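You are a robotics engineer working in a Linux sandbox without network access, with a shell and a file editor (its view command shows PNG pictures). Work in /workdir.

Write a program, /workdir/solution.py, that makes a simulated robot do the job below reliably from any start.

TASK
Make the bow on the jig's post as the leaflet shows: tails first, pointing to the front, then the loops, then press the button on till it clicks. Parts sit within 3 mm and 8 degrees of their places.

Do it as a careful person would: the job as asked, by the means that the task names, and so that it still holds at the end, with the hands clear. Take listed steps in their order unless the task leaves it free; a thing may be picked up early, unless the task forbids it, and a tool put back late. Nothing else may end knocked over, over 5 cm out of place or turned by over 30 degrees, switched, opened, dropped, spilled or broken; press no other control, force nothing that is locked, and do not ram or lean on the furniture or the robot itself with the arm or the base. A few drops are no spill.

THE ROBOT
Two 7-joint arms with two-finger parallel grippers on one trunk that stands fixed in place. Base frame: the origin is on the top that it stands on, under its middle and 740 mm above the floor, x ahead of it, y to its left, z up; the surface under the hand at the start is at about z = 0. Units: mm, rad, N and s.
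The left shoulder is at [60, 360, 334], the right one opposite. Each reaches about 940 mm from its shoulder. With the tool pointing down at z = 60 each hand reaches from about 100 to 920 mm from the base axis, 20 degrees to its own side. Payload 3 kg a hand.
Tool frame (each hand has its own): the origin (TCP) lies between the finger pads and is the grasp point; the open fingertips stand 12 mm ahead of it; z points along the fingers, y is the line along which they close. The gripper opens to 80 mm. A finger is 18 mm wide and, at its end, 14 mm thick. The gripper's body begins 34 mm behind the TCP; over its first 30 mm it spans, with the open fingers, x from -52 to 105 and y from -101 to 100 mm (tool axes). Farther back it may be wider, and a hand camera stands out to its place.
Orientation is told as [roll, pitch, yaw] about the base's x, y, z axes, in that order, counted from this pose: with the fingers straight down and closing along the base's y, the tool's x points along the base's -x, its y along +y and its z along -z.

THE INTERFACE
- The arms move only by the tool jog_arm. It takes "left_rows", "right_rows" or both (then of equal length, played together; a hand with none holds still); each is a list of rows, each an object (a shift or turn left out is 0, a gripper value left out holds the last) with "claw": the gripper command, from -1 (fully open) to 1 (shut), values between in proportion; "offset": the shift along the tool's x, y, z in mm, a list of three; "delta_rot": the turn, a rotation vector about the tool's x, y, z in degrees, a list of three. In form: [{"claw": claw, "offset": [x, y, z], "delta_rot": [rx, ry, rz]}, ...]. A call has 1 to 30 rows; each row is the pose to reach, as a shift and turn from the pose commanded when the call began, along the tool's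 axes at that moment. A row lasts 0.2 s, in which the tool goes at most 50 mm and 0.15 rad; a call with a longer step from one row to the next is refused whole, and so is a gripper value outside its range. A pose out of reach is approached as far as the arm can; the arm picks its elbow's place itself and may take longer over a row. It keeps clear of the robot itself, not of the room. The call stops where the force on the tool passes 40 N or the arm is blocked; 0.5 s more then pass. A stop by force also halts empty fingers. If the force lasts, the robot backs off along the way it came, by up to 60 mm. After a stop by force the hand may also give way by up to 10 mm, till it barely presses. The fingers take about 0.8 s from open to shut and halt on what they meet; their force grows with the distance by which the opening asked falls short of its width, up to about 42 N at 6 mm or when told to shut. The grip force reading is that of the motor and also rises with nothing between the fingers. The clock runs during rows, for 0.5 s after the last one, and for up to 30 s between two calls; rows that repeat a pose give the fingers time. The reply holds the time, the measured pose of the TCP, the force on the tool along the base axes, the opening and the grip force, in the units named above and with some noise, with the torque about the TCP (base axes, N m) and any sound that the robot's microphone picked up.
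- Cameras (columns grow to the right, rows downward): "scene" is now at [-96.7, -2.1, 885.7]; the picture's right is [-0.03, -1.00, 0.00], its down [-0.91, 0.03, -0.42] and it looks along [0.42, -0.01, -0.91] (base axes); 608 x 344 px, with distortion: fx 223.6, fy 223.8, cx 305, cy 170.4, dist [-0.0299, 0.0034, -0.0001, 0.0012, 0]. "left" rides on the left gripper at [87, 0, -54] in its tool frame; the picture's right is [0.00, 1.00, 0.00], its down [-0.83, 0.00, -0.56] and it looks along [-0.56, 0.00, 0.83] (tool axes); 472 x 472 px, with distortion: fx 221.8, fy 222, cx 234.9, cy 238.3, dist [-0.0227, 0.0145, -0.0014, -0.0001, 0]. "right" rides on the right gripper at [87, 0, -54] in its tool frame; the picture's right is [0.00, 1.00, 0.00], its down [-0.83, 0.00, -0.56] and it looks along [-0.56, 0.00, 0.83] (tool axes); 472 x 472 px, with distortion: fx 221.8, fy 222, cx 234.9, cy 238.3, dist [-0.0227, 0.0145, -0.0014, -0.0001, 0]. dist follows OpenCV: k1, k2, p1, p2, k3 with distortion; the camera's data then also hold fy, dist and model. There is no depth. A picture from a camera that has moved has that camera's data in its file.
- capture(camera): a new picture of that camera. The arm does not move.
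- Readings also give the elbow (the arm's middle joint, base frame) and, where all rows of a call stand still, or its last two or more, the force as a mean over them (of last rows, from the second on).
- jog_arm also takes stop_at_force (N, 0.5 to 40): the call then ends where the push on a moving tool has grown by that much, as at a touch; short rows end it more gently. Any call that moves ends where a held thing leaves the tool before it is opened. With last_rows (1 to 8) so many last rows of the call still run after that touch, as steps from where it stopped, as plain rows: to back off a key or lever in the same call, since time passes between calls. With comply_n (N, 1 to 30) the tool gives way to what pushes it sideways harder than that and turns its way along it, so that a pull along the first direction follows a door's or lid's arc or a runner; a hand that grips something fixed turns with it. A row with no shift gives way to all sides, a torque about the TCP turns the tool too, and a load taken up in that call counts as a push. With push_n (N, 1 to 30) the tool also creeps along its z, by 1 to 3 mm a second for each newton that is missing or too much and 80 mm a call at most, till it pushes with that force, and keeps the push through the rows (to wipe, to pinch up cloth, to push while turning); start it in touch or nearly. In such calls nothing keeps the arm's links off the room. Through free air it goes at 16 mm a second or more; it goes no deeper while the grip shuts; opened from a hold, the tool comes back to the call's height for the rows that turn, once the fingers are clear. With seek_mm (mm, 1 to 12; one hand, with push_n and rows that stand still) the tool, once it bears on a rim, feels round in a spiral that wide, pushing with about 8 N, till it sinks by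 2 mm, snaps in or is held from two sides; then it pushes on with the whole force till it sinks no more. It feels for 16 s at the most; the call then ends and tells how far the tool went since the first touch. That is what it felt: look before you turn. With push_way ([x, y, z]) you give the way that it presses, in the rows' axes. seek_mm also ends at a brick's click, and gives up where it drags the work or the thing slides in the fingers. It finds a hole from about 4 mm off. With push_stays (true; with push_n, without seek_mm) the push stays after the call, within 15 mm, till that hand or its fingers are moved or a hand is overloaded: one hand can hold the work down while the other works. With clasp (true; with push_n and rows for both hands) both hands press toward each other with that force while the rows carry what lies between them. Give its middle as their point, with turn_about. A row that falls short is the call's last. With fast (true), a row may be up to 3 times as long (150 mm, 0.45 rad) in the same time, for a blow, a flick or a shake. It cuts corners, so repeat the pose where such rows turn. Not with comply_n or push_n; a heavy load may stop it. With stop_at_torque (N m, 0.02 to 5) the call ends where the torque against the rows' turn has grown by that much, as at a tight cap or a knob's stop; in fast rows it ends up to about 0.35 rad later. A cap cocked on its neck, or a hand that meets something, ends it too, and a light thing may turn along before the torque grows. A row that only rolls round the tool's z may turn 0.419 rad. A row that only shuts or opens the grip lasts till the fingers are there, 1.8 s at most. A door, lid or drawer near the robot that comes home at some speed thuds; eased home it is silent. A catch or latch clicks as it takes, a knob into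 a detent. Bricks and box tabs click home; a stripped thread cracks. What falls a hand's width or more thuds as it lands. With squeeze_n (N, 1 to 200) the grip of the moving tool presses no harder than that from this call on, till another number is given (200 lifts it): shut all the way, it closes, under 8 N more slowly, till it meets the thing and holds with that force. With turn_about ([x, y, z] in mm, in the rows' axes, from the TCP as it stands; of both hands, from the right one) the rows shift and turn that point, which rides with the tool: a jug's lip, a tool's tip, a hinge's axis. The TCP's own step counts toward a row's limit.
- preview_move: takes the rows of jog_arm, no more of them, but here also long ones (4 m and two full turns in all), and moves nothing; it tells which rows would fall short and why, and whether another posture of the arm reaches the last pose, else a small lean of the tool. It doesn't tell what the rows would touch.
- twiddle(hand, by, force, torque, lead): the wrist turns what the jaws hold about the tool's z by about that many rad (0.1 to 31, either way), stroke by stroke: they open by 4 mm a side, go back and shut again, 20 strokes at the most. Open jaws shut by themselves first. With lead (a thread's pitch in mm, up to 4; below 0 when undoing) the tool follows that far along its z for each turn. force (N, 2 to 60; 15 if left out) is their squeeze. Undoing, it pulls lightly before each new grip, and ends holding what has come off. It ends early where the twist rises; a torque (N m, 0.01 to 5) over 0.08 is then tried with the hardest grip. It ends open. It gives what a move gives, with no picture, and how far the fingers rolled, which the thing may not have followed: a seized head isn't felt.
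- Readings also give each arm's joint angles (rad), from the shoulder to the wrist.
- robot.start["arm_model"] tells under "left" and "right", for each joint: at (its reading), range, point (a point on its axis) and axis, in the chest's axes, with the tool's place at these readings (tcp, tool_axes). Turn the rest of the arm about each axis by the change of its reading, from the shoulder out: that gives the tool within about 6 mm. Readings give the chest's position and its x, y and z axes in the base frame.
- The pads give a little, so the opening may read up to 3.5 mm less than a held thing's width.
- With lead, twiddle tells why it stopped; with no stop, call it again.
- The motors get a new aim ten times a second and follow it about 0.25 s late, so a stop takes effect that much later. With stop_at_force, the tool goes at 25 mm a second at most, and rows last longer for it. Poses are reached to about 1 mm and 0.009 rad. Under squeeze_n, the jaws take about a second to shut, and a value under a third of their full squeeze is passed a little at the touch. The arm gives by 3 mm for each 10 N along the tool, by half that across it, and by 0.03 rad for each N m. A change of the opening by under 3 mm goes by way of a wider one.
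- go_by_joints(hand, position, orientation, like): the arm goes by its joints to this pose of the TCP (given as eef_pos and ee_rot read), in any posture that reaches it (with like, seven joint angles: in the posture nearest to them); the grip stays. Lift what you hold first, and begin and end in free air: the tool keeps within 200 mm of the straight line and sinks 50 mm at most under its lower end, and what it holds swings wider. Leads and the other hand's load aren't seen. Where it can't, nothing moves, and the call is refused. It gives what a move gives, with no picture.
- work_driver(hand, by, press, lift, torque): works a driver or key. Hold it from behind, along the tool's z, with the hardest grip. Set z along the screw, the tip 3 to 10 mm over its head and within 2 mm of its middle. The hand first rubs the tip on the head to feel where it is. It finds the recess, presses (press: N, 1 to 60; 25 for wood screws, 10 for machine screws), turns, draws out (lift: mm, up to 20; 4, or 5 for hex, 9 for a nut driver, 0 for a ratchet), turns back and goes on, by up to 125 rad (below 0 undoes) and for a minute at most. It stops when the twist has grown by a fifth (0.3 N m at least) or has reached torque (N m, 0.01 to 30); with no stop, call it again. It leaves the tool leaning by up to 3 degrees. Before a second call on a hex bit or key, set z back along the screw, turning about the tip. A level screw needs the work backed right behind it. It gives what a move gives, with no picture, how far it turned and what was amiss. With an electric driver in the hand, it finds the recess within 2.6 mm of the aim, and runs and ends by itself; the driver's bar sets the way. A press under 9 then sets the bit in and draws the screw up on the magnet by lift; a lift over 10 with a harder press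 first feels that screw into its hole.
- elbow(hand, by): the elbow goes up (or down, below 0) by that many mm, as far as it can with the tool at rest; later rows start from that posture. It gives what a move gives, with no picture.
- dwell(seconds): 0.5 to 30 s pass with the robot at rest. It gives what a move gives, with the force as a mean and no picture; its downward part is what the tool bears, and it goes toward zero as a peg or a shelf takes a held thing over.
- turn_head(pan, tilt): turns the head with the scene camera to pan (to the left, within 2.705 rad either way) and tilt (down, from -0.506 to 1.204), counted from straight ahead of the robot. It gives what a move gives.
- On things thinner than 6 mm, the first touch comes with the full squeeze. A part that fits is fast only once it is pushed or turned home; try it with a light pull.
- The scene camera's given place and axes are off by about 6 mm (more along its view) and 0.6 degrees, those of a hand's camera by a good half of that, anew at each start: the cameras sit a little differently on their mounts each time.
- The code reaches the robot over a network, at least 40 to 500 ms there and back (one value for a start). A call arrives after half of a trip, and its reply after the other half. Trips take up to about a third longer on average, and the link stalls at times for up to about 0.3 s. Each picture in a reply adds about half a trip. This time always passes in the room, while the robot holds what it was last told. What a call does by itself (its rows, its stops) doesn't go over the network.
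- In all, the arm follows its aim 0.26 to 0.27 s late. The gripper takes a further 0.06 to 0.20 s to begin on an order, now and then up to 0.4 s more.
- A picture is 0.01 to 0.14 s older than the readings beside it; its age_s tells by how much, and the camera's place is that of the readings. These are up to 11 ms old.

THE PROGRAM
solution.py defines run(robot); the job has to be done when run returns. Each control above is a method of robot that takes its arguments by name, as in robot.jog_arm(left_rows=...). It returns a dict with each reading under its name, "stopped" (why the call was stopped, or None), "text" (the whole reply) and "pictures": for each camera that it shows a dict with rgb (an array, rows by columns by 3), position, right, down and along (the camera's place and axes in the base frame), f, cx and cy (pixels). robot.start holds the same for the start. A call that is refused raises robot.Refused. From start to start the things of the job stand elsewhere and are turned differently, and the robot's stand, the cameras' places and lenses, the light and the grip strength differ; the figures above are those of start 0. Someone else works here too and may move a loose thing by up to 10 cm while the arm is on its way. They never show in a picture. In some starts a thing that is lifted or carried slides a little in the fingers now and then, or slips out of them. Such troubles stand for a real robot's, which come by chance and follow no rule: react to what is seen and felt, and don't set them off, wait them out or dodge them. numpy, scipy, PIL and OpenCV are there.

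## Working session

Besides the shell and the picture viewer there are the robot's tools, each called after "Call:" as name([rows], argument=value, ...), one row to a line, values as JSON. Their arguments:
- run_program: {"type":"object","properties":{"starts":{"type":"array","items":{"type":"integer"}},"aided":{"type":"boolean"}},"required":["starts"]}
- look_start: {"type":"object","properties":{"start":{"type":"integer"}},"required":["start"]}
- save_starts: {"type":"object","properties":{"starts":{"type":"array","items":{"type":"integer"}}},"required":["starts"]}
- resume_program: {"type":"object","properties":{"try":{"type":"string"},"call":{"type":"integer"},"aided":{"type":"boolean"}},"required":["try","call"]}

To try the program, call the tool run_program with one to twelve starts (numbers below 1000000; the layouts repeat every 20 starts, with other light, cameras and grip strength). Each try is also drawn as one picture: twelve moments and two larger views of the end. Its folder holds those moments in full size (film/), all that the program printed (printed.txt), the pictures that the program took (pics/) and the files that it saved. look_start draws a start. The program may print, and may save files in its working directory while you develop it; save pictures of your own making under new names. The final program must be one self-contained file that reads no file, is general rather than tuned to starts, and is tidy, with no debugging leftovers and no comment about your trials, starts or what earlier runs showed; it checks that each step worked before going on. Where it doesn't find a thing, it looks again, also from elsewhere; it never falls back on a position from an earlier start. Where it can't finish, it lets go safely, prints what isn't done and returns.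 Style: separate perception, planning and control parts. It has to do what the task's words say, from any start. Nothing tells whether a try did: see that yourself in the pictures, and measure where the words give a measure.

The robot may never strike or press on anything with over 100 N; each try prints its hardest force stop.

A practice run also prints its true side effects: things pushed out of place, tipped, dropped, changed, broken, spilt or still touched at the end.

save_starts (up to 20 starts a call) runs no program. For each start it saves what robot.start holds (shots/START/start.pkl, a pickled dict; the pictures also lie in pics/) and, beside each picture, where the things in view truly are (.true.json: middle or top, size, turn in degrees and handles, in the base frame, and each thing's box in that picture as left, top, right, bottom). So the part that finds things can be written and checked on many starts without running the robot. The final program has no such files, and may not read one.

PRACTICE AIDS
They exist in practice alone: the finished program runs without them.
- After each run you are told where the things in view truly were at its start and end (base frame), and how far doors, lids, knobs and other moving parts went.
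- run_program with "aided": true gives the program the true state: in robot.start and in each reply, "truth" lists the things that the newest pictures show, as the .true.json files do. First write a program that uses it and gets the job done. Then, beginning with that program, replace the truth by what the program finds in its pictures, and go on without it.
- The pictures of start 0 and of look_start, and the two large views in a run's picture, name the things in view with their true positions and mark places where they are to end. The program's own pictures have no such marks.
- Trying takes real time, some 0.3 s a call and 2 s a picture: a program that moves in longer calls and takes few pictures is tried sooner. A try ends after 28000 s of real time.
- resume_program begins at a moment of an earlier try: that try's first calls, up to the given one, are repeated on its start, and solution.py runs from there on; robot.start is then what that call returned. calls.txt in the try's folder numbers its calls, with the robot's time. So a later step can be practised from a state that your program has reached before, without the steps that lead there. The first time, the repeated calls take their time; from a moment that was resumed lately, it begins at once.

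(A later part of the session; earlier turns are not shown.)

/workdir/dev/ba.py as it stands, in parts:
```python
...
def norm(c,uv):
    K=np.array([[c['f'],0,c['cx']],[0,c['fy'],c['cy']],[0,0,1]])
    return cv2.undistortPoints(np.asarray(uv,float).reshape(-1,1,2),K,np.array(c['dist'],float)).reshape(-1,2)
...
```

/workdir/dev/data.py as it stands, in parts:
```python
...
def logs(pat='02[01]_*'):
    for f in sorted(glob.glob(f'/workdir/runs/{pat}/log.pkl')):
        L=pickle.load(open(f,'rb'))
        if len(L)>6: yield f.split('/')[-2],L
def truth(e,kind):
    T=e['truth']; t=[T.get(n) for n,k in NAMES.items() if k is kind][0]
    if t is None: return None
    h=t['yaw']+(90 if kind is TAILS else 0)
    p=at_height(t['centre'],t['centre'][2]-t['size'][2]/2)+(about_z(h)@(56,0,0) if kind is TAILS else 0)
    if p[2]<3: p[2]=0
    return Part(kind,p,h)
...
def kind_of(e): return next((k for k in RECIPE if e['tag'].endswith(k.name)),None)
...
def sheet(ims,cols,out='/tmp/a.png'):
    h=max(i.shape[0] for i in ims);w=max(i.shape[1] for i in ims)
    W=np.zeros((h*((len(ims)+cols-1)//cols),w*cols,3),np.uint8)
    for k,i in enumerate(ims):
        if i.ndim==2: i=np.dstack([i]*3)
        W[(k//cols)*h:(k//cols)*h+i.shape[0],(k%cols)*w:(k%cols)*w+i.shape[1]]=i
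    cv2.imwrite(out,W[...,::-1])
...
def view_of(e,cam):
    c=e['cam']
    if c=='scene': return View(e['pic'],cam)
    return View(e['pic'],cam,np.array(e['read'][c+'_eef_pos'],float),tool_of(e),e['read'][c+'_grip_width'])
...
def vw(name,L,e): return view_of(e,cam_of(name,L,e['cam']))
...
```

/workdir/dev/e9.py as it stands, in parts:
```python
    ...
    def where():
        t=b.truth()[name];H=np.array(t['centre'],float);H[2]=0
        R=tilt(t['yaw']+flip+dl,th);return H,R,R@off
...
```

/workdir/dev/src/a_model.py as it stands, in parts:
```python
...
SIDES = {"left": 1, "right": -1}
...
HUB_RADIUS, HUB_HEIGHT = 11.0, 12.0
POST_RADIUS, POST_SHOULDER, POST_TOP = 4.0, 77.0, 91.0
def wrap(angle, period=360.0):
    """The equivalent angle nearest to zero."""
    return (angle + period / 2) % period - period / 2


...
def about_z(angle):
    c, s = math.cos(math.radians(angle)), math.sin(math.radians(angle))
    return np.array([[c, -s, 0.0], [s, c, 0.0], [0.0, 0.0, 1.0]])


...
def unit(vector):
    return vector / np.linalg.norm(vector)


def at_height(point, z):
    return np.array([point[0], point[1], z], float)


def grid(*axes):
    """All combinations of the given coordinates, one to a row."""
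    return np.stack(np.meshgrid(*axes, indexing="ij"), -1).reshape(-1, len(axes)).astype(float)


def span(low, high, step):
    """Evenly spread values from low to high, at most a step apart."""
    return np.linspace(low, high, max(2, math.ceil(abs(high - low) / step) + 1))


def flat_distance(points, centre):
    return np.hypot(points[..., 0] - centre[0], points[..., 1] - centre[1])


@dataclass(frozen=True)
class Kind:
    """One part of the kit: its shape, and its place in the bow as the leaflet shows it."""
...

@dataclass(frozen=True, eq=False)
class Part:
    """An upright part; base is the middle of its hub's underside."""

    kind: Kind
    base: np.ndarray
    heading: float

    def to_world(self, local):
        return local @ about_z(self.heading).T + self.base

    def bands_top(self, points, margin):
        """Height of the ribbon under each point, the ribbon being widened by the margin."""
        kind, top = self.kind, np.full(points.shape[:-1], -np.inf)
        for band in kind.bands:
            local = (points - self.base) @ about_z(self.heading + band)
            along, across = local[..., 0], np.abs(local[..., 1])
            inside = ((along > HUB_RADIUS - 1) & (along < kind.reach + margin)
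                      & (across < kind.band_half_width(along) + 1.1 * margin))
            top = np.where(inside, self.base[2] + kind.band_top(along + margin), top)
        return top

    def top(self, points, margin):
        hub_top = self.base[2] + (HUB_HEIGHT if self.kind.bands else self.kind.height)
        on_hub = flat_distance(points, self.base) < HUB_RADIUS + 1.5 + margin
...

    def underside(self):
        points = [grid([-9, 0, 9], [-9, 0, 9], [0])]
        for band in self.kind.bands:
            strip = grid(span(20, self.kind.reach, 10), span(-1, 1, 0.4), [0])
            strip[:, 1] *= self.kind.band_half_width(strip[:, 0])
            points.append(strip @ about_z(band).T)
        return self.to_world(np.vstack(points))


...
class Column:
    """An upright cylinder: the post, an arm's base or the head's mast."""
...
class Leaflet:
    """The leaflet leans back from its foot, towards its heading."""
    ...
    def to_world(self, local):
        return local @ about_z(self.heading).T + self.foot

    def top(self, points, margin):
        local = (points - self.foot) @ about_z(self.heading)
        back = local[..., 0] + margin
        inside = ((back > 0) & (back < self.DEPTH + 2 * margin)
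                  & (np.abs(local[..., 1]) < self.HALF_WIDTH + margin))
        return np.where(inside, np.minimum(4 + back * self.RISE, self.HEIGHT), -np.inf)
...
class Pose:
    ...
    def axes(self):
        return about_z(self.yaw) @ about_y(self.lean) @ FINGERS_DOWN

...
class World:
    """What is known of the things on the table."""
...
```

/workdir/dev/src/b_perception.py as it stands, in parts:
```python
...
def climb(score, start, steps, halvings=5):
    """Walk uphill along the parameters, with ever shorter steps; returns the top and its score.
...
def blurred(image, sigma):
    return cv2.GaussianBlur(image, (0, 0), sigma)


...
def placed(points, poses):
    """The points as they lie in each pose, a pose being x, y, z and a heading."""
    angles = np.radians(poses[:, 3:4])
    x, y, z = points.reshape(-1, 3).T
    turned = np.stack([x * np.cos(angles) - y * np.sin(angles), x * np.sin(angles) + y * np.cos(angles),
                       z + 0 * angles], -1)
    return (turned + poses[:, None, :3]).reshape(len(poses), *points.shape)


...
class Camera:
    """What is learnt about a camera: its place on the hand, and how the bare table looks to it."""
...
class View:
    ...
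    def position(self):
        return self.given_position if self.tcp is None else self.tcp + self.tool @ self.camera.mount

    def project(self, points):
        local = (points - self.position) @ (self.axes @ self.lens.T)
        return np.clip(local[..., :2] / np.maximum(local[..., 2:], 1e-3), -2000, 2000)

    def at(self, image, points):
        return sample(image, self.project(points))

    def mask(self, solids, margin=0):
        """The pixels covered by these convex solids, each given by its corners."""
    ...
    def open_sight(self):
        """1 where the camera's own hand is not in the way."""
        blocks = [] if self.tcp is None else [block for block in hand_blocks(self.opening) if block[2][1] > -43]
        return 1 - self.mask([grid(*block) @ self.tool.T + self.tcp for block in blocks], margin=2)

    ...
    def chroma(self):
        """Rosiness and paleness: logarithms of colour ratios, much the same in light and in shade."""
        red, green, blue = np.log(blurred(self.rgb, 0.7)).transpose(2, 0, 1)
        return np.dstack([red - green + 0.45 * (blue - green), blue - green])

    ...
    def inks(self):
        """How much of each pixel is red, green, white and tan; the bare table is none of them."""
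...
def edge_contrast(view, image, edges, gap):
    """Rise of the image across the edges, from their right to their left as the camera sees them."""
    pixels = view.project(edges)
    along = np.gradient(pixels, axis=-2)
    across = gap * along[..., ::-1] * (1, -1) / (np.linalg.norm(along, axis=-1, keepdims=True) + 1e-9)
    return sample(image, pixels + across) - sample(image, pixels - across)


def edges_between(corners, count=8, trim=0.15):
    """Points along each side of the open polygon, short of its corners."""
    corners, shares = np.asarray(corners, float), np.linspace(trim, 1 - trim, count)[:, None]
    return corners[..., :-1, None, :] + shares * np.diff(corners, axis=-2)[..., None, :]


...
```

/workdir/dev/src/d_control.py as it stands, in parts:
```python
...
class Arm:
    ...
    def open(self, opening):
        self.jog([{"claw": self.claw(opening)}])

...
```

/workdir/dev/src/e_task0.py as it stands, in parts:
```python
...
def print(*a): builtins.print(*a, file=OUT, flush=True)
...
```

View /tmp/a.png

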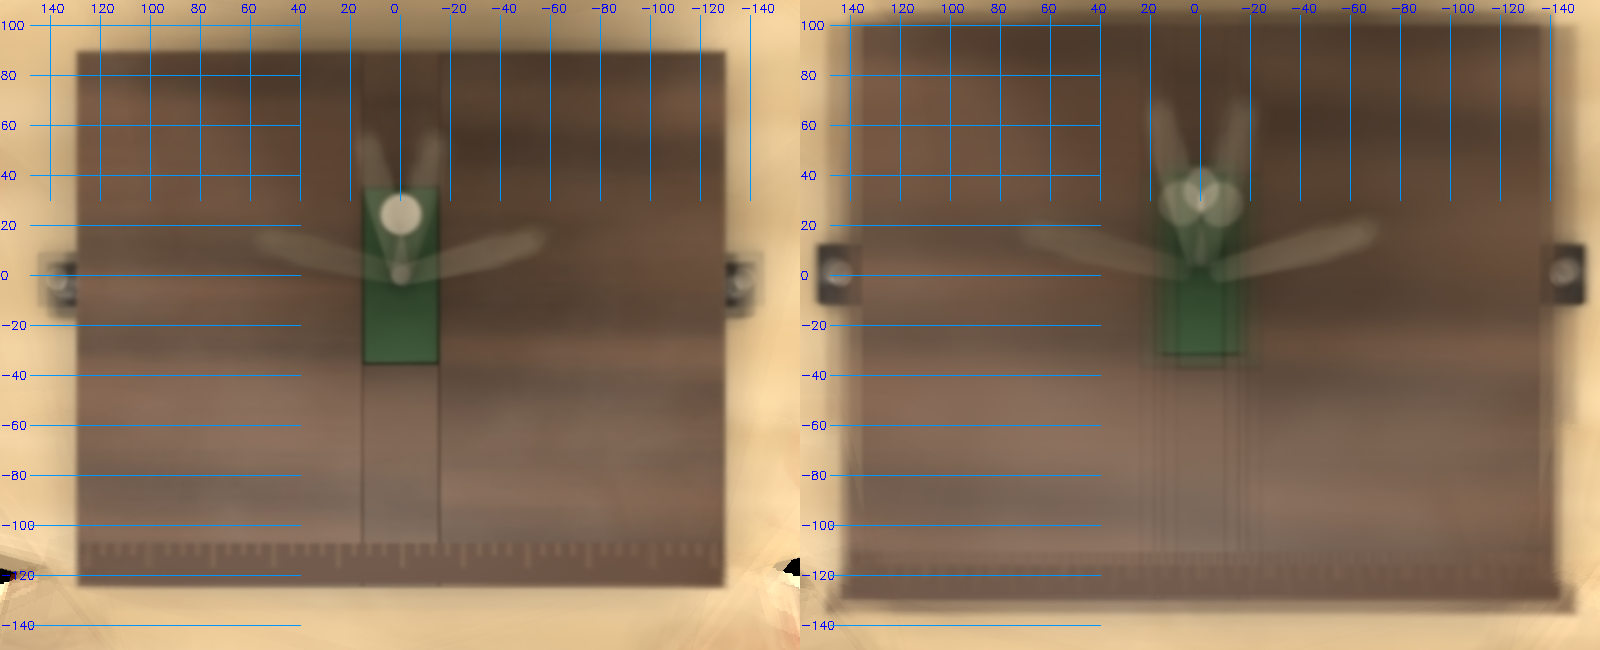

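```bash
cd /workdir/dev; python - <<'E'
s=open('src/a_model.py').read()
a=s.index('@dataclass(frozen=True, eq=False)\nclass Board'); b=s.index('@dataclass(frozen=True, eq=False)\nclass Leaflet')
s=s[:a]+'''@dataclass(frozen=True, eq=False)
class Board:
    """The jig's board, placed by the foot of its post; a tab at each side screws it down."""

    centre: np.ndarray
    heading: float
    FRONT, BACK, HALF_WIDTH, HEIGHT = -125.0, 90.0, 130.0, 18.0
    TAB_LENGTH, TAB_HALF_WIDTH, TAB_HEIGHT = 24.0, 12.0, 6.0

    def to_world(self, local):
        return local @ about_z(self.heading).T + self.centre

    def corners(self):
        return self.to_world(grid([self.FRONT, self.BACK], [-self.HALF_WIDTH, self.HALF_WIDTH], [0, self.HEIGHT]))

    def top(self, points, margin):
        local = (points - self.centre) @ about_z(self.heading)
        back, beside = local[..., 0], np.abs(local[..., 1]) - self.HALF_WIDTH - margin
        on_board = (back > self.FRONT - margin) & (back < self.BACK + margin) & (beside < 0)
        on_tab = (np.abs(back) < self.TAB_HALF_WIDTH + margin) & (beside < self.TAB_LENGTH)
        return np.select([on_board, on_tab], [self.HEIGHT, self.TAB_HEIGHT], -np.inf)


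'''+s[b:]
s=s.replace('''        return local @ about_z(self.heading).T + self.foot

''','''        return local @ about_z(self.heading).T + self.foot

    def corners(self):
        section = ((0, 0), (self.HEIGHT / self.RISE, self.HEIGHT), (self.DEPTH, 0))
        return self.to_world(np.array([(x, side * self.HALF_WIDTH, z) for x, z in section for side in (-1, 1)]))

''')
open('src/a_model.py','w').write(s)
E
cat >> src/b_perception.py <<'E'


def rectangle_edges(front, back, half_width, z, count):
    """Points round a level rectangle, anticlockwise as seen from above."""
    return edges_between([(front, half_width, z), (front, -half_width, z), (back, -half_width, z),
                          (back, half_width, z), (front, half_width, z)], count, 0.08)


def seen_contrast(view, image, edges, gap):
    return edge_contrast(view, image, edges, gap) * (view.at(view.open_sight, edges) > 0.99)


def find_board(views):
    """The dark board on the bright table, roughly; None unless it also shows its green plate."""
    edges = rectangle_edges(Board.FRONT, Board.BACK, Board.HALF_WIDTH, Board.HEIGHT / 2, 8)
    gaps = [12 * view.lens[0, 0] / view.position[2] for view in views]
    images = [-blurred(view.brightness, gap / 2) for view, gap in zip(views, gaps)]

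    def contrast(poses):
        rises = np.max([seen_contrast(view, image, placed(edges, poses), gap)
                        for view, image, gap in zip(views, images, gaps)], axis=0)
        sides = np.tanh(rises / 0.4).mean(2)
        return (sides.mean(1) + sides.min(1)) / 2

    poses = grid(span(150, 750, 12), span(-600, 600, 12), [0], [-12, 0, 12])
    pose, score = climb(contrast, poses[np.argmax(contrast(poses))], (4, 4, 0, 2), 3)
    board = Board(pose[:3], pose[3])
    plate, beside = (board.to_world(grid(span(-30, 10, 5), ys, [Board.HEIGHT])) for ys in ([-8, 0, 8], [-60, 60]))
    greener = max(np.median(view.at(view.chroma[..., 0], beside)) - np.median(view.at(view.chroma[..., 0], plate))
                  for view in views)
    return (board if score > 0.4 and greener > 0.08 else None), score, greener


def fit_board(views, board, leeway):
    """The board's exact place, from the outline of the green plate round the post."""
    edges = rectangle_edges(-35, 35, 15, Board.HEIGHT + 0.5, 12)

    def contrast(poses, gap):
        return sum(seen_contrast(view, blurred(view.inks[..., GREEN], gap / 2), placed(edges, poses), gap).mean((1, 2))
                   for view in views) / len(views)

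    poses = (*board.centre, board.heading) + grid(span(-leeway, leeway, 2), span(-leeway, leeway, 2), [0], [0])
    pose, score = climb(lambda poses: contrast(poses, 2), poses[np.argmax(contrast(poses, 3))], (1, 1, 0, 1), 4)
    return Board(pose[:3], pose[3]), score


def fit_post(views, board):
    """The post's axis, from its two flanks in close views from different sides."""
    heights = np.r_[span(50, POST_SHOULDER - 2, 2), span(POST_SHOULDER + 3, POST_TOP - 5, 2)]
    radii = np.where(heights < POST_SHOULDER, POST_RADIUS, POST_RADIUS - 1)[:, None]
    axis = grid([0], [0], heights)
    images = [blurred(view.brightness, 0.8) for view in views]

    def contrast(poses):
        total = 0
        for view, image in zip(views, images):
            right = radii * unit(np.cross(board.centre - view.position, (0, 0, 1)))
            flanks = placed(np.array([axis + right, (axis - right)[::-1]]), poses)
            total = total + np.tanh(seen_contrast(view, image, flanks, 1.5) / 0.3).mean((1, 2))
        return total / len(views)

    poses = (*board.centre, 0) + grid(span(-4, 4, 0.5), span(-4, 4, 0.5), [0], [0])
    pose, score = climb(contrast, poses[np.argmax(contrast(poses))], (0.3, 0.3, 0, 0), 3)
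    return Column(pose[:3], POST_RADIUS, POST_TOP), score


def find_leaflet(views, board):
    """The white leaflet behind the board, from the lower part of its outline."""
    half, slope = Leaflet.HALF_WIDTH, np.array([1 / Leaflet.RISE, 0, 1])
    edges = edges_between([(0, half, 0) + 70 * slope, (0, half, 0), (0, 0, 0), (0, -half, 0), (0, -half, 0) + 70 * slope], 14, 0.05)

    def contrast(poses, gap):
        rises = [seen_contrast(view, blurred(view.inks[..., WHITE], gap / 2), placed(edges, poses), gap) for view in views]
        return np.max(rises, axis=0).mean(2) @ (0.15, 0.35, 0.35, 0.15)

    poses = (*board.centre, board.heading) + grid(span(90, 330, 8), span(-300, 300, 12), [0], span(-20, 20, 4))
    pose, score = climb(lambda poses: contrast(poses, 3), poses[np.argmax(contrast(poses, 7))], (4, 6, 0, 1.5), 4)
    return Leaflet(pose[:3], pose[3]), score
E
sed -i 's/^HUB_RADIUS, HUB_HEIGHT = .*/RED, GREEN, WHITE, TAN = range(4)\n&/' src/a_model.py
cat > /tmp/v.py <<'E'
exec(open('/workdir/dev/data.py').read())
for name,L in logs():
    t=time.time(); T=L[-1]['seen']; post=at_height(T['green bow back']['centre'],0)
    b,s,g=find_board([view_of(L[0],Camera(None))]); assert L[0]['cam']=='scene'
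    sv=[vw(name,L,e) for e in L if e['tag']=='survey' and e['cam']!='scene']
    b2,s2=fit_board(sv,b,24); o=f"{name[9:]} {(b.centre-post)[:2].round()} {b.heading:.0f} {s:.2f} {g:.2f} |{(b2.centre-post)[:2].round(1)} {b2.heading:.1f} {s2:.2f}"
    for c in SIDES:
        pv=[vw(name,L,e) for e in L if e['tag']=='post' and e['cam']==c]
        b3,s3=fit_board(pv,b2,6); p,s4=fit_post(pv,b3); o+=f" |{c[0]} {(b3.centre-post)[:2].round(1)} {b3.heading:.1f} {s3:.2f} {(p.centre-post)[:2].round(1)} {s4:.2f}"
    l,s5=find_leaflet(sv,b2); t_=T['bow leaflet']; foot=at_height(t_['centre'],0)-about_z(t_['yaw']+90)@(96,0,0)
    print(o,f"| {(l.foot-foot)[:2].round()} {l.heading-t_['yaw']-90:.1f} {s5:.2f} {time.time()-t:.0f}s")
E
python /tmp/v.py
```

```text
20 [13. -4.] 2 0.81 0.66 |[0.2 0.1] 0.2 0.79 |l [-0.8  0.1] 0.4 0.79 [0.2 0.6] 0.84 |r [-0.2 -0.2] 0.1 0.77 [ 0.1 -0.8] 0.92 | [2. 1.] 0.4 0.88 2s
21 [1. 1.] 0 0.70 0.52 |[-0.2  1. ] -3.0 0.44 |l [-0.2  0.2] 0.1 0.80 [0.2 0.7] 0.80 |r [ 0.1 -1. ] 0.2 0.68 [ 0.5 -0.8] 0.88 | [ 3. -1.] 0.0 0.79 2s
22 [-1.  3.] -2 0.67 0.55 |[-0.9 -1.8] 0.4 0.70 |l [-0.4  0. ] -0.4 0.73 [ 0.6 -0.2] 0.87 |r [ 0.2 -0.6] 0.0 0.75 [ 0.7 -1.4] 0.85 | [-6. -7.] 1.9 0.91 2s
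24 [0. 0.] -4 0.83 0.64 |[-2.1 -0.5] 0.9 0.81 |l [-0.8  0. ] 0.0 0.77 [0.2 0.5] 0.83 |r [-0.4  0.1] 0.4 0.80 [ 0.2 -0.2] 0.84 | [-13.   6.] 3.4 0.86 2s
25 [-14.  -8.] -1 0.88 0.58 |[-1.5 -1.6] 0.1 0.77 |l [-0.8  0. ] 0.4 0.76 [-0.3  0.1] 0.85 |r [-0.1 -0.2] 0.1 0.80 [ 0.  -0.7] 0.87 | [-1.  1.] 0.2 0.88 2s
26 [-13.   0.] 0 0.86 0.55 |[ 0.1 -1.4] -0.4 0.82 |l [-0.1 -0.1] 0.1 0.80 [0.6 0.4] 0.81 |r [-0.2  0. ] -0.2 0.77 [ 0.2 -0.2] 0.88 | [ 2. -0.] 0.6 0.88 2s
27 [-3.  4.] 2 0.83 0.63 |[-0.5 -2.2] 0.2 0.74 |l [-0.6 -0.1] 0.4 0.82 [-0.2  0.5] 0.87 |r [ 0.  -0.5] 0.4 0.82 [0.7 0.6] 0.83 | [3. 2.] -0.2 0.91 2s
28 [ 8. -8.] 4 0.82 0.69 |[-1.4 -2.8] 1.6 0.58 |l [-0.8  0.2] 0.1 0.79 [-0.2  0.7] 0.81 |r [ 0.  -0.8] 0.4 0.73 [ 0.2 -0.8] 0.88 | [-0. -3.] 0.5 0.84 2s
29 [1. 9.] 4 0.88 0.60 |[0.9 0.6] -0.5 0.74 |l [ 0.1 -0.1] -0.1 0.81 [0.3 0.2] 0.83 |r [-0.2 -0.4] -0.6 0.78 [ 0.2 -0.5] 0.89 | [ 3. -2.] -0.6 0.87 2s
30 [4. 0.] 2 0.86 0.58 |[ 0.2 -1.6] 0.2 0.77 |l [-0.4 -0.1] 0.2 0.81 [0.  0.5] 0.87 |r [ 0.  -0.4] -0.2 0.81 [ 0.2 -0.7] 0.85 | [ 2. -0.] -0.1 0.87 2s
31 [8. 5.] -1 0.85 0.53 |[ 2.2 -2.5] 0.1 0.76 |l [-0.2 -0.2] 0.2 0.80 [ 0.3 -0.5] 0.81 |r [ 0.2 -0.4] -0.1 0.83 [ 0.2 -0.5] 0.89 | [ 4. -2.] 0.2 0.85 2s
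32 [-4. -5.] 4 0.85 0.65 |[-0.1  0.1] 0.2 0.71 |l [-0.4 -0.4] 0.2 0.81 [ 0.4 -0.4] 0.79 |r [-0.6  0. ] -0.1 0.81 [-0.3 -0.1] 0.89 | [2. 1.] 0.3 0.87 2s
33 [-7.  5.] -2 0.72 0.45 |[-2.1 -1.8] -0.1 0.79 |l [-0.4 -0.6] 0.0 0.78 [ 0.5 -0.5] 0.83 |r [-0.5 -0.4] 0.2 0.70 [ 0.6 -0.4] 0.86 | [-1. -2.] -0.5 0.78 2s
34 [3. 0.] 4 0.84 0.64 |[-1.1  1. ] -0.1 0.82 |l [-0.2  0.1] -0.1 0.82 [0.4 0.5] 0.85 |r [-0.8 -0.2] -0.4 0.78 [-0.1 -0.5] 0.85 | [ 1. -1.] -0.4 0.88 2s
36 [18.  0.] 2 0.71 0.57 |[-0.6 -1.1] -0.1 0.81 |l [-0.6 -0.2] 0.0 0.82 [-0.3  0.5] 0.80 |r [-0.6  0. ] 0.1 0.81 [-0.1 -0.5] 0.88 | [-0. -1.] 0.3 0.79 2s
37 [8. 6.] -3 0.86 0.61 |[-0.2  1.1] -0.5 0.82 |l [0.  0.1] -0.2 0.80 [ 0.4 -0.2] 0.77 |r [-0.6 -0.1] -0.1 0.79 [0.1 0.1] 0.83 | [2. 1.] -0.9 0.87 2s
38 [7. 6.] -2 0.83 0.53 |[-0.8 -2.6] -0.1 0.76 |l [-0.9 -0.4] 0.1 0.77 [0.3 0.6] 0.81 |r [-0.4 -0.5] -0.2 0.79 [-0.  -0.8] 0.84 | [ 1. -1.] 0.2 0.91 2s
39 [6. 4.] -3 0.80 0.67 |[-0.1 -0.6] -0.5 0.83 |l [-0.2  0. ] 0.0 0.82 [-0.2  0.6] 0.82 |r [-0.4 -0.4] -0.2 0.80 [ 0.1 -0.5] 0.85 | [1. 1.] 0.2 0.91 2s
47 [2. 4.] -2 0.80 0.67 |[-0.2  1.9] 0.2 0.71 |l [-0.2  0.5] -0.2 0.77 [0.2 0.7] 0.85 |r [ 0.  -0.1] 0.2 0.78 [ 0.5 -0.6] 0.90 | [2. 4.] -0.2 0.88 2s
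```

```bash
cd /workdir/dev; python - <<'E'
s=open('src/a_model.py').read()
a=s.index('@dataclass(frozen=True)\nclass Kind'); b=s.index('@dataclass(frozen=True, eq=False)\nclass Column')
s=s[:a]+'''def banded_print(along, across):
    """The ink at each place on a ribbon: along it from the hub's axis, and across it as if unpinched."""
    return np.where(np.abs(across) < 11, GREEN, RED)


def snowflake_print(along, across):
    red = np.abs(across) > 24
    for x, y, turn in ((20, 0, 6), (48.5, -25.5, 29), (48.5, 25.5, 29), (79, 0, 3)):
        radius, bearing = np.hypot(along - x, across - y), np.degrees(np.arctan2(across - y, along - x))
        red |= (radius < 15.5) & (radius * np.abs(np.radians(wrap(bearing - turn, 45))) < 1.2)
    return np.where(red, RED, TAN)


def striped_print(along, across):
    stripe = np.searchsorted([17, 24.5, 42], (along + 0.93 * across - 5.25) % 61.5)
    return np.where((stripe % 2 == 0) | (np.abs(across) > 24), RED, WHITE)


def dotted_print(along, across):
    dots = ((20, 0), (33.3, 15), (48, 0), (62, 15), (77.8, 0))
    red = np.any([np.hypot((along - x) / 6.8, (np.abs(across) - y) / 8) < 1 for x, y in dots], axis=0)
    return np.where(red, RED, GREEN)


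def lime_print(along, across):
    stripe = np.searchsorted([15.25, 24, 33, 41.75], along + 0.73 * across)
    return np.where(np.abs(across) > 18, RED, np.array([WHITE, GREEN, RED, GREEN, WHITE])[stripe])


@dataclass(frozen=True)
class Kind:
    """One part of the kit: its place in the bow as the leaflet shows it, its shape and its looks."""

    name: str
    heading: float      # in the finished bow, from the jig's own
    seat: float         # height of its underside in the finished bow
    bands: tuple        # directions in which ribbon leaves the hub, from the part's heading
    reach: float        # length of a band from the hub's axis
    half_width: float
    knee: float         # distance at which a band has its full width
    crest: float        # distance at which a band has its full height
    height: float
    hub_ink: int
    printed: object = None
    arch: tuple = ()    # height of a band's face at the STATIONS of its length
    notch: float = 0.0
    STATIONS = (0, 0.3, 0.65, 0.78, 0.87, 0.95, 1)

    @property
    def period(self):
        """The turn after which the part looks the same."""
        return 180.0 if self.bands == (0, 180) else 360.0

    def band_half_width(self, along):
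        return np.interp(along, [HUB_RADIUS, self.knee], [4.5, self.half_width])

    def band_top(self, along):
        return np.interp(along, [HUB_RADIUS, self.crest], [7.0, self.height])

    def band_face(self, along):
        return np.interp((along - HUB_RADIUS) / (self.reach - HUB_RADIUS), self.STATIONS, self.arch)


LOOP_ARCH = (6, 16.5, 26.2, 27.5, 26.7, 24, 18)
TAILS = Kind("tails", 0, 19, (152, 208), 125, 25, 60, 40, 8, RED, banded_print, (6.5, 6.5, 5.6, 4.5, 3, 2, 1.5), 13)
SNOWFLAKE = Kind("snowflake loops", -60, 31, (0, 180), 100, 25, 56, 76, 30, TAN, snowflake_print, LOOP_ARCH)
STRIPED = Kind("striped loops", 60, 43, (0, 180), 100, 25, 56, 76, 30, RED, striped_print, LOOP_ARCH)
DOTTED = Kind("dotted loops", 0, 55, (0, 180), 90, 25, 50, 68, 30, GREEN, dotted_print, LOOP_ARCH)
LIME = Kind("lime loops", 90, 67, (0, 180), 55, 19, 31, 39, 40, GREEN, lime_print, (6, 22, 36, 37, 36, 34, 26))
BUTTON = Kind("button", 90, 79.5, (), 12.5, 12.5, 12.5, 12.5, 33, RED)
RECIPE = (TAILS, SNOWFLAKE, STRIPED, DOTTED, LIME, BUTTON)


'''+s[s.index('@dataclass(frozen=True, eq=False)\nclass Part'):]
s=s.replace('''    def underside(self):''','''    def solids(self):
        """The part as convex solids, each given by its corners."""
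        kind = self.kind
        rim = np.array([about_z(turn) @ (HUB_RADIUS + 1, 0, 0) for turn in range(0, 360, 30)])
        solids = [np.vstack([rim, rim + (0, 0, HUB_HEIGHT if kind.bands else kind.height)])]
        stations = np.array([HUB_RADIUS, kind.knee, kind.crest, kind.reach])
        for band in kind.bands:
            corners = [(along, side * kind.band_half_width(along), level * kind.band_top(along))
                       for along, side, level in itertools.product(stations, (-1, 1), (0, 1))]
            solids.append(np.array(corners) @ about_z(band).T)
        return [self.to_world(solid) for solid in solids]

    def underside(self):''')
open('src/a_model.py','w').write(s)
E
cat > /tmp/v.py <<'E'
exec(open('/workdir/dev/data.py').read())
C=[]
for name,L in logs():
    for e in L[:45]:
        if e['cam']=='scene' or not e['tag'].startswith(('hover','shut','lost')): continue
        p=truth(e,BUTTON)
        if p is None or p.base[2]>0: continue
        v=vw(name,L,e); d=v.position-p.base; uv=v.project(p.base+(0,0,16))
        if np.linalg.norm(d)<260 and 30<uv[0]<440 and 30<uv[1]<280: C.append((np.hypot(*d[:2])/d[2]-np.linalg.norm(d)/150,v,p))
C.sort(key=lambda c:-c[0]); ims=[]
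for _,v,p in C[:8]:
    d=unit(at_height(p.base-v.position,0)); r=np.cross(d,(0,0,1)); up=np.cross(r,unit(p.base+(0,0,16)-v.position))
    Z,Y=np.meshgrid(np.arange(45,-12,-.15),np.arange(-22,22,.15),indexing='ij')
    im=np.clip(v.at(v.rgb,p.base+Y[...,None]*r+Z[...,None]*(0,0,1))*1.5,0,255).astype(np.uint8)
    for z in range(0,41,10): cv2.line(im,(0,int((45-z)/.15)),(300,int((45-z)/.15)),(0,150,255))
    for y in (-10,0,10): cv2.line(im,(int((22+y)/.15),0),(int((22+y)/.15),400),(0,150,255))
    dd=v.position-p.base; cv2.putText(im,f'{np.degrees(np.arctan2(dd[2]-16,np.hypot(*dd[:2]))):.0f}',(2,20),0,.6,(0,255,255)); ims.append(im)
sheet(ims,4)
E
python /tmp/v.py
```

```text
(no output)
```

View /tmp/a.png

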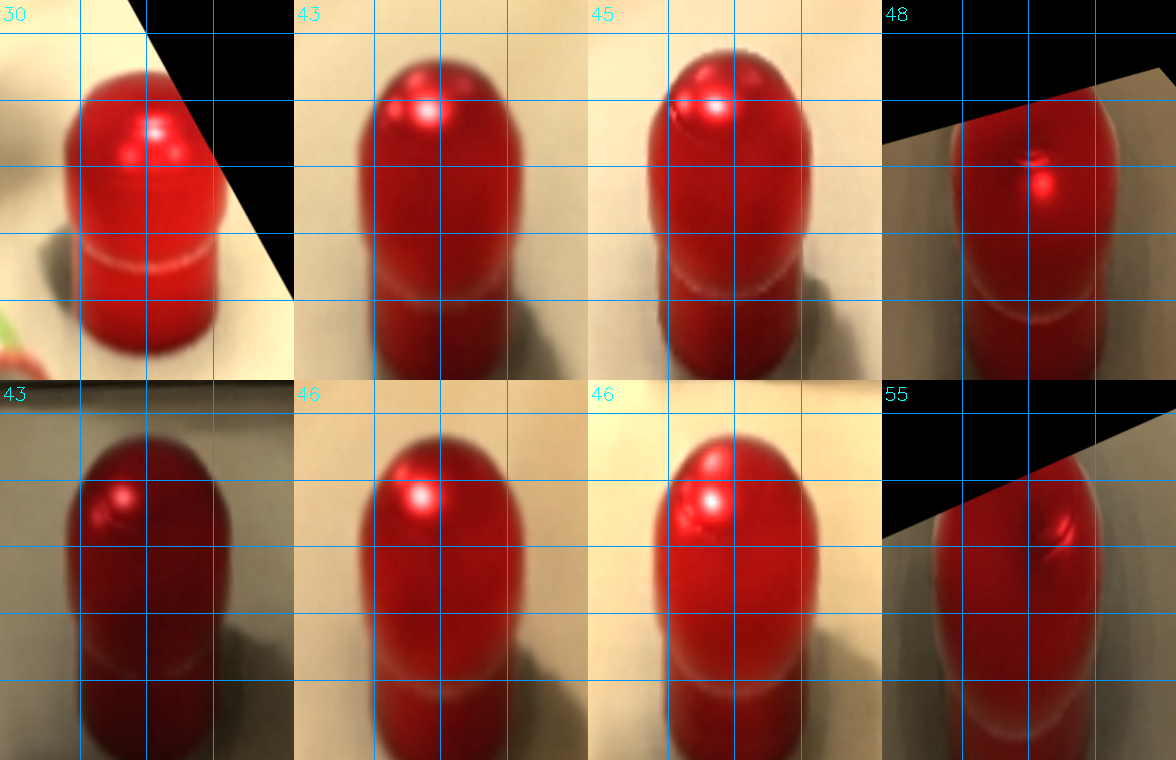

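```bash
cd /workdir/dev; cat >> src/b_perception.py <<'E'


@lru_cache(maxsize=None)
def pattern_of(kind):
    """Points spread over the part's visible face, in no order; the ink of each; the area of each."""
    if kind is BUTTON:
        ball = np.random.default_rng(0).normal(size=(500, 3))
        stem = np.array([about_z(turn) @ (10.5, 0, z) for turn in range(0, 360, 8) for z in (0.5, 3)])
        points = np.vstack([12.5 * ball / np.linalg.norm(ball, axis=1, keepdims=True) + (0, 0, 20.5), stem])
        inks, area = np.full(len(points), RED), 1.0
    else:
        step = 1.5
        along, aside = grid(np.arange(HUB_RADIUS + 1, kind.reach - 3, step), np.arange(-24.75, 25, step)).T
        share = aside / kind.band_half_width(along)
        inside = (np.abs(share) < 1) & (along < kind.reach - kind.notch * (1 - np.abs(share)))
        face = np.column_stack([along, aside, kind.band_face(along)])[inside]
        face_inks = kind.printed(along, share * kind.half_width)[inside]
        hub = grid(np.arange(-9.75, 10, step), np.arange(-9.75, 10, step), [HUB_HEIGHT])
        hub = hub[np.abs(np.hypot(hub[:, 0], hub[:, 1]) - 9) < 1.5]
        points = np.vstack([*(face @ about_z(band).T for band in kind.bands), hub])
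        inks, area = np.r_[np.tile(face_inks, len(kind.bands)), np.full(len(hub), kind.hub_ink)], step ** 2
    order = np.random.default_rng(0).permutation(len(points))
    return points[order], inks[order], area


class Evidence:
    """What a view says for or against each ink at each pixel, with known things left out."""

    CHANCE = 0.35       # a pattern explains nothing where less than this share of it matches

    def __init__(self, view, board=None):
        self.view, self.sight = view, view.open_sight.copy()
        self.gains = view.inks - self.CHANCE
        if board is not None:
            # The board's own colour passes for tan or white.
            on_board = view.mask([board.corners()], margin=2)[..., None] > 0
            vivid = view.inks[..., [RED, GREEN]].sum(2, keepdims=True)
            self.gains[..., [WHITE, TAN]] = np.where(on_board, -self.CHANCE * vivid, self.gains[..., [WHITE, TAN]])

    def leave_out(self, solids, margin=1):
        self.sight *= 1 - self.view.mask(solids, margin)

    def scorer(self, kind, blur, count=None):
        """A function that tells the area (mm²) that the part explains in each pose; blur is in mm."""
        points, inks, area = pattern_of(kind)
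        area *= len(points) / len(points[:count])
        sigma = max(0.4, blur * self.view.lens[0, 0] / self.view.position[2])
        images = blurred(self.gains * self.sight[..., None], sigma)
        sets = [(np.ascontiguousarray(images[..., ink]), points[:count][inks[:count] == ink]) for ink in set(inks[:count])]
        return lambda poses: area * sum(self.view.at(image, placed(some, poses)).sum(1) for image, some in sets)

    def share_seen(self, part):
        return self.view.at(self.sight, part.to_world(pattern_of(part.kind)[0])).mean()


def pose_row(part):
    return np.r_[part.base, part.heading]


def fit_part(evidences, part, steps, blurs=(2.5, 0.6)):
    """Shift and turn the part, by steps in x, y, z and heading, till it best explains the views."""
    pose = pose_row(part)
    for blur in blurs:
        scorers = [evidence.scorer(part.kind, blur, int(1000 / blur)) for evidence in evidences]
        pose, gain = climb(lambda poses: sum(scorer(poses) for scorer in scorers), pose, np.multiply(steps, blur), 3)
    return Part(part.kind, pose[:3], pose[3]), gain


def likeness(evidences, part):
    """How well the part's pattern matches where it is seen, up to 1, and the share of it that is seen."""
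    points, _, area = pattern_of(part.kind)
    shares = [evidence.share_seen(part) for evidence in evidences]
    gain = sum(evidence.scorer(part.kind, 0)(pose_row(part)[None])[0] for evidence in evidences)
    return Evidence.CHANCE + gain / (len(points) * area * max(sum(shares), 1e-3)), max(shares)


def hub_candidates(evidences, world):
    """Places where a hub could lie: something is there, and there is red or green near it."""
    places = world.board.to_world(grid(span(-430, 400, 5), span(-720, 720, 5), [0]))
    places[:, 2] = np.maximum(world.board.top(places, 0), 0)
    likely = np.zeros(len(places), bool)
    for evidence in evidences:
        view = evidence.view
        inks = np.maximum(evidence.gains, 0) * evidence.sight[..., None]
        pixel = view.lens[0, 0] / view.position[2]
        there = view.at(blurred(inks.sum(2), 4 * pixel), places + (0, 0, HUB_HEIGHT))
        vivid = view.at(blurred(inks[..., RED] + inks[..., GREEN], 8 * pixel), places + (0, 0, HUB_HEIGHT))
        likely |= (there > 0.25) & (vivid > 0.03)
    return places[likely]


def search_part(evidences, kind, places):
    """The pose, with the hub at about one of these places, that best explains the views."""
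    scorers = [evidence.scorer(kind, 4, 120) for evidence in evidences]
    headings = np.arange(0, kind.period, 9) if kind.bands else [0]
    poses = np.array([np.column_stack([places, np.full(len(places), heading)]) for heading in headings])
    gains = np.concatenate([sum(scorer(batch) for scorer in scorers) for batch in poses])
    poses, fits = poses.reshape(-1, 4), []
    for _ in range(4):
        pose = poses[np.argmax(gains)]
        gains[(flat_distance(poses, pose) < 12) & (np.abs(wrap(poses[:, 3] - pose[3], kind.period)) < 20)] = -np.inf
        fits.append(fit_part(evidences, Part(kind, pose[:3], pose[3]), (1, 1, 0, bool(kind.bands))))
    return max(fits, key=lambda fit: fit[1])


def find_parts(views, world, kinds):
    """The loose parts that the views show; the part that explains most gets its pixels first."""
    evidences = [Evidence(view, world.board) for view in views]
    for evidence in evidences:
        evidence.leave_out([world.leaflet.corners()], 2)
        evidence.leave_out([solid for part in world.stacked.values() for solid in part.solids()])
    found, queue = {}, [(-math.inf, rank, kind, None, 0) for rank, kind in enumerate(kinds)]
    while queue:
        _, rank, kind, part, taken = heapq.heappop(queue)
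        if part is None or taken < len(found):
            places = hub_candidates(evidences, world)
            if len(places):
                part, gain = search_part(evidences, kind, places)
                heapq.heappush(queue, (-gain, rank, kind, part, len(found)))
            continue
        match, share = likeness(evidences, part)
        DEBUG.append((kind, part, match, share))
        if match > 0.5 and share > 0.3:
            found[kind] = part
            for evidence in evidences:
                evidence.leave_out(part.solids())
    return found
DEBUG=[]
E
cat >> data.py <<'E'
def world_of(L):
    T=L[-1]['seen']; w=World(); p=at_height(T['green bow back']['centre'],0); w.board=Board(p,0); w.post=Column(p,POST_RADIUS,POST_TOP)
    t=[e for e in L if e['tag']=='survey'][-1]['seen']['bow leaflet']; w.leaflet=Leaflet(at_height(t['centre'],0)-about_z(t['yaw']+90)@(96,0,0),t['yaw']+90); return w
def err(p,t): return np.r_[p.base-t.base,wrap(p.heading-t.heading,p.kind.period)*bool(p.kind.bands)]
E
cat > /tmp/v.py <<'E'
exec(open('/workdir/dev/data.py').read())
for name,L in logs():
    t=time.time(); w=world_of(L); es=[e for e in L if e['tag']=='survey' and e['cam']!='scene']
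    DEBUG.clear(); F=find_parts([vw(name,L,e) for e in es],w,RECIPE); o=name[9:]
    for k,p,m,s in sorted(DEBUG,key=lambda d:RECIPE.index(d[0])):
        tr=truth(es[0],k) or truth(es[1],k); d=err(p,tr) if tr else np.full(4,99); o+=f' |{np.hypot(*d[:2]):.0f} {d[3]:.0f} m{m:.2f}'+(f' s{s:.1f}' if s<.9 else '')
    print(o,f'{time.time()-t:.0f}s')
E
python /tmp/v.py
```

```text
20 |2 0 m0.94 |1 0 m0.76 |1 -1 m0.85 |1 0 m0.79 |1 1 m0.67 |0 0 m0.78 20s
21 |1 -1 m0.93 |3 1 m0.79 |4 -0 m0.84 |4 0 m0.78 |4 1 m0.60 |3 0 m0.75 20s
22 |2 -1 m0.90 |2 -0 m0.78 |1 -0 m0.86 s0.8 |3 0 m0.81 |2 1 m0.66 |2 0 m0.81 16s
24 |3 0 m0.93 |3 -0 m0.79 |1 0 m0.85 s0.8 |1 1 m0.79 |1 1 m0.64 |2 0 m0.77 20s
25 |2 0 m0.93 |2 -0 m0.78 |2 0 m0.85 |2 1 m0.81 |3 1 m0.65 |2 0 m0.82 22s
26 |2 -1 m0.95 |3 0 m0.78 |1 -0 m0.85 |1 -0 m0.82 |1 0 m0.66 |2 0 m0.81 17s
27 |1 0 m0.93 |3 1 m0.79 |3 -0 m0.87 s0.8 |3 0 m0.81 |1 1 m0.62 |2 0 m0.81 15s
28 |2 -0 m0.92 |2 0 m0.79 |3 -1 m0.83 |4 0 m0.73 |3 2 m0.62 |4 0 m0.73 14s
29 |0 -0 m0.92 |1 0 m0.77 |3 -1 m0.83 |1 0 m0.75 |1 1 m0.63 |2 0 m0.72 13s
30 |1 0 m0.93 |1 -0 m0.79 |1 -1 m0.84 |1 -0 m0.78 |2 1 m0.63 |2 0 m0.78 14s
31 |2 -0 m0.91 |2 0 m0.79 |3 -1 m0.85 |2 -0 m0.81 |3 0 m0.66 |3 0 m0.82 14s
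32 |2 0 m0.93 |2 0 m0.78 |2 -0 m0.87 |1 1 m0.80 |1 1 m0.68 |2 0 m0.81 16s
33 |4 -1 m0.93 |2 0 m0.79 s0.9 |3 0 m0.84 |2 1 m0.78 |3 0 m0.62 |1 -0 m0.75 17s
34 |1 -0 m0.94 |0 -1 m0.78 |2 -0 m0.85 |2 -0 m0.78 |2 1 m0.66 |3 -0 m0.80 19s
36 |2 -1 m0.94 |2 -0 m0.79 |1 -0 m0.85 |1 0 m0.84 |0 0 m0.57 |1 0 m0.79 21s
37 |1 -0 m0.91 |3 -1 m0.76 |2 -1 m0.86 |1 -0 m0.78 |1 0 m0.66 |1 -0 m0.80 21s
38 |5 -1 m0.94 |4 -0 m0.78 |1 -1 m0.85 |1 0 m0.79 |1 1 m0.65 |3 0 m0.81 21s
39 |1 -0 m0.93 |1 0 m0.79 |2 -0 m0.85 |0 0 m0.80 |1 1 m0.64 |1 0 m0.78 20s
47 |2 -0 m0.92 |2 0 m0.79 |3 -0 m0.84 s0.7 |0 0 m0.79 |0 0 m0.59 |1 0 m0.77 18s
```

```bash
cd /workdir/dev; python - <<'E'
s=open('src/b_perception.py').read()
a=s.index('def hub_candidates')
s=s[:a]+'''def hub_places(evidence, kind, board):
    """Places where that kind's hub could lie: its ink is there, and red or green is near."""
    places = board.to_world(grid(span(-430, 400, 5), span(-720, 720, 5), [0]))
    places[:, 2] = np.maximum(board.top(places, 0), 0)
    view, inks = evidence.view, np.maximum(evidence.gains, 0) * evidence.sight[..., None]
    pixel, tops = view.lens[0, 0] / view.position[2], places + (0, 0, HUB_HEIGHT)
    own = inks[..., kind.hub_ink] + inks[..., GREEN] * (kind.hub_ink == TAN)
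    vivid = inks[..., RED] + inks[..., GREEN]
    return places[(view.at(blurred(own, 4 * pixel), tops) > 0.12) & (view.at(blurred(vivid, 8 * pixel), tops) > 0.03)]


def search_part(evidences, kind, board):
    """The pose anywhere on the table in which the part explains most, and how much that is."""
    headings, fits = np.arange(0, kind.period, 9) if kind.bands else [0], [(None, 0.0)]
    for evidence in evidences:
        places, scorer = hub_places(evidence, kind, board), evidence.scorer(kind, 4, 100)
        if len(places):
            batches = [np.column_stack([places, np.full(len(places), heading)]) for heading in headings]
            poses, gains = np.vstack(batches), np.concatenate([scorer(batch) for batch in batches])
            for _ in range(3):
                pose = poses[np.argmax(gains)]
                gains[(flat_distance(poses, pose) < 12) & (np.abs(wrap(poses[:, 3] - pose[3], kind.period)) < 20)] = -np.inf
                fits.append(fit_part(evidences, Part(kind, pose[:3], pose[3])))
    return max(fits, key=lambda fit: fit[1])


def find_parts(views, world, kinds):
    """Those of the loose parts that the views show; each pixel goes to the part that explains most."""
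    evidences, found = [Evidence(view, world.board) for view in views], {}
    for evidence in evidences:
        evidence.leave_out([world.leaflet.corners()], 2)
        evidence.leave_out([solid for part in world.stacked.values() for solid in part.solids()])

    def take(part, least_share):
        match, share = likeness(evidences, part)
        DEBUG.append((part.kind, part, match, share, least_share))
        if match > part.kind.least_match and share > least_share:
            found[part.kind] = part
            for evidence in evidences:
                evidence.leave_out(part.solids())

    for known in [world.loose[kind] for kind in kinds if kind in world.loose]:
        if likeness(evidences, known)[1] > 0.02:
            take(fit_part(evidences, known)[0], 0.02)
    fits = {kind: search_part(evidences, kind, world.board) for kind in kinds if kind not in found}
    while fits:
        kind = max(fits, key=lambda kind: fits[kind][1])
        part, gain = fits.pop(kind)
        if part is None:
            continue
        if fit_part(evidences, part)[1] < 0.9 * gain - 5:
            fits[kind] = search_part(evidences, kind, world.board)
        else:
            take(part, 0.3)
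    return found
DEBUG=[]
'''
s=s.replace('''def fit_part(evidences, part, steps, blurs=(2.5, 0.6)):
    """Shift and turn the part, by steps in x, y, z and heading, till it best explains the views."""
    pose = pose_row(part)
''','''def fit_part(evidences, part, free=(1, 1, 0, 1), blurs=(2.5, 0.6)):
    """Change those of x, y, z and heading that are free till the part best explains the views."""
    pose, steps = pose_row(part), np.multiply(free, (1, 1, 1, bool(part.kind.bands)))
''').replace('np.multiply(steps, blur)','steps * blur')
s=s.replace('''    angles = np.radians(poses[:, 3:4])
    x, y, z = points.reshape(-1, 3).T
    turned = np.stack([x * np.cos(angles) - y * np.sin(angles), x * np.sin(angles) + y * np.cos(angles),
                       z + 0 * angles], -1)
    return (turned + poses[:, None, :3]).reshape(len(poses), *points.shape)
''','''    turns = Rotation.from_euler("z", -poses[:, 3:], degrees=True).as_matrix()
    return (points.reshape(-1, 3) @ turns + poses[:, None, :3]).reshape(len(poses), *points.shape)
''')
s=s.replace('''        local = (points - self.position) @ (self.axes @ self.lens.T)
        return np.clip(local[..., :2] / np.maximum(local[..., 2:], 1e-3), -2000, 2000)
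''','''        matrix = self.lens @ self.axes.T
        x, y, depth = matrix @ points.reshape(-1, 3).T - (matrix @ self.position)[:, None]
        pixels = np.clip(np.array([x, y]) / np.maximum(depth, 1e-3), -2000, 2000)
        return pixels.T.reshape(*points.shape[:-1], 2)
''')
open('src/b_perception.py','w').write(s)
s=open('src/a_model.py').read()
s=s.replace("    STATIONS = (0","    least_match = 0.5\n    STATIONS = (0")
open('src/a_model.py','w').write(s)
E
cat >> data.py <<'E'
def staged(name,L):
    """yield (entry, world as known before it)"""
    w=world_of(L); rng=np.random.default_rng(0)
    for e in L:
        if e['tag']=='survey':
            for k in RECIPE:
                p=truth(e,k)
                if p: w.loose[k]=replace(p,base=p.base+(*rng.normal(0,2,2),0),heading=p.heading+rng.normal())
    for e in L[:50]:
        k=kind_of(e)
        if k is None: continue
        yield e,w
        if e['tag'].startswith('seated'): w.stacked[k]=truth(e,k); del w.loose[k]
        if e['tag'].startswith(('hover','lost','put')):
            for k in w.loose:
                p=truth(e,k)
                if p and (np.linalg.norm(p.base-w.loose[k].base)>10 or abs(err(p,w.loose[k])[3])>5): w.loose[k]=p
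E
cat > /tmp/v.py <<'E'
exec(open('/workdir/dev/data.py').read())
import collections
G=collections.defaultdict(list); T=[]
for name,L in list(logs())[::1]:
    for e,w in staged(name,L):
        if not e['tag'].startswith(('hover','lost','put')): continue
        t=time.time(); DEBUG.clear(); F=find_parts([vw(name,L,e)],w,[k for k in RECIPE if k in w.loose]); T.append(time.time()-t)
        for k,p,m,s,ls in DEBUG:
            tr=truth(e,k) or w.loose[k]; d=err(p,tr); good=np.hypot(*d[:2])<8 and abs(d[3])<6
            G[k.name,good,ls,k is kind_of(e)].append((m,s,*d,name[9:]+e['tag'][:9]))
        k=kind_of(e)
        if k not in F: print('MISSED',name,e['tag'],truth(e,k).base)
pickle.dump(dict(G),open('/tmp/G.pkl','wb'))
print(np.mean(T),max(T))
for key in sorted(G):
    X=np.array([g[:6] for g in G[key]]); X=X[X[:,1]>.3]
    if len(X): print(key,len(X),'m',np.percentile(X[:,0],[0,5,50,95,100]),*(('sd',X[:,[2,3,5]].std(0),'max',abs(X[:,[2,3,5]]).max(0)) if key[1] else ()))
E
python /tmp/v.py
```

```text
MISSED 021_start33 hover lime loops [469.  73.   0.]
1.181530543552932 5.486836194992065
('button', np.False_, 0.02, False) 2 m [0.69 0.69 0.7  0.71 0.71]
('button', np.False_, 0.02, True) 1 m [0. 0. 0. 0. 0.]
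('button', np.False_, 0.3, False) 5 m [0.59 0.6  0.66 0.78 0.78]
('button', np.True_, 0.02, False) 22 m [0.78 0.81 0.91 0.94 0.96] sd [1.   1.07 0.  ] max [2.94 2.97 0.  ]
('button', np.True_, 0.02, True) 17 m [0.87 0.87 0.88 0.91 0.91] sd [0.49 0.47 0.  ] max [1.1  1.73 0.  ]
('button', np.True_, 0.3, True) 2 m [0.86 0.86 0.88 0.91 0.91] sd [0.4  0.05 0.  ] max [0.42 0.27 0.  ]
('dotted loops', np.False_, 0.02, False) 1 m [0.74 0.74 0.74 0.74 0.74]
('dotted loops', np.False_, 0.3, False) 2 m [0.38 0.39 0.47 0.55 0.56]
('dotted loops', np.True_, 0.02, False) 42 m [0.81 0.85 0.89 0.9  0.91] sd [0.51 0.71 0.35] max [2.32 2.68 1.64]
('dotted loops', np.True_, 0.02, True) 16 m [0.86 0.86 0.87 0.88 0.89] sd [0.33 0.49 0.35] max [0.95 1.01 0.86]
('lime loops', np.False_, 0.3, False) 7 m [0.38 0.38 0.46 0.52 0.54]
('lime loops', np.True_, 0.02, False) 11 m [0.41 0.43 0.6  0.72 0.75] sd [1.71 0.97 2.13] max [4.77 1.89 5.42]
('lime loops', np.True_, 0.02, True) 18 m [0.5  0.53 0.64 0.73 0.74] sd [0.41 0.45 0.34] max [1.08 0.91 0.98]
('lime loops', np.True_, 0.3, False) 1 m [0.47 0.47 0.47 0.47 0.47] sd [0. 0. 0.] max [0.48 0.72 0.12]
('lime loops', np.True_, 0.3, True) 3 m [0.5  0.51 0.6  0.66 0.67] sd [0.59 0.07 0.51] max [0.7  0.53 1.4 ]
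('snowflake loops', np.False_, 0.02, False) 2 m [0.61 0.62 0.63 0.65 0.65]
('snowflake loops', np.False_, 0.02, True) 2 m [0.16 0.17 0.28 0.39 0.4 ]
('snowflake loops', np.False_, 0.3, False) 2 m [0.42 0.42 0.42 0.42 0.42]
('snowflake loops', np.True_, 0.02, False) 8 m [0.79 0.79 0.8  0.81 0.81] sd [0.81 1.14 0.81] max [1.56 2.37 1.66]
('snowflake loops', np.True_, 0.02, True) 23 m [0.79 0.79 0.82 0.83 0.83] sd [0.49 0.6  0.35] max [1.13 1.66 0.81]
('snowflake loops', np.True_, 0.3, True) 2 m [0.79 0.79 0.81 0.82 0.82] sd [0.2  0.49 0.01] max [0.3  0.58 0.18]
('striped loops', np.False_, 0.02, True) 1 m [0. 0. 0. 0. 0.]
('striped loops', np.True_, 0.02, True) 48 m [0.84 0.85 0.87 0.9  0.9 ] sd [0.47 0.55 0.32] max [1.19 2.41 0.84]
('striped loops', np.True_, 0.3, True) 1 m [0.86 0.86 0.86 0.86 0.86] sd [0. 0. 0.] max [1.18 0.12 0.38]
('tails', np.False_, 0.02, True) 13 m [0.   0.08 0.36 0.54 0.54]
('tails', np.True_, 0.02, True) 44 m [0.92 0.92 0.97 0.98 0.98] sd [0.57 0.63 0.49] max [1.7  1.36 1.7 ]
('tails', np.True_, 0.3, True) 11 m [0.94 0.95 0.97 0.98 0.98] sd [0.67 0.61 0.33] max [1.42 1.27 0.62]
```

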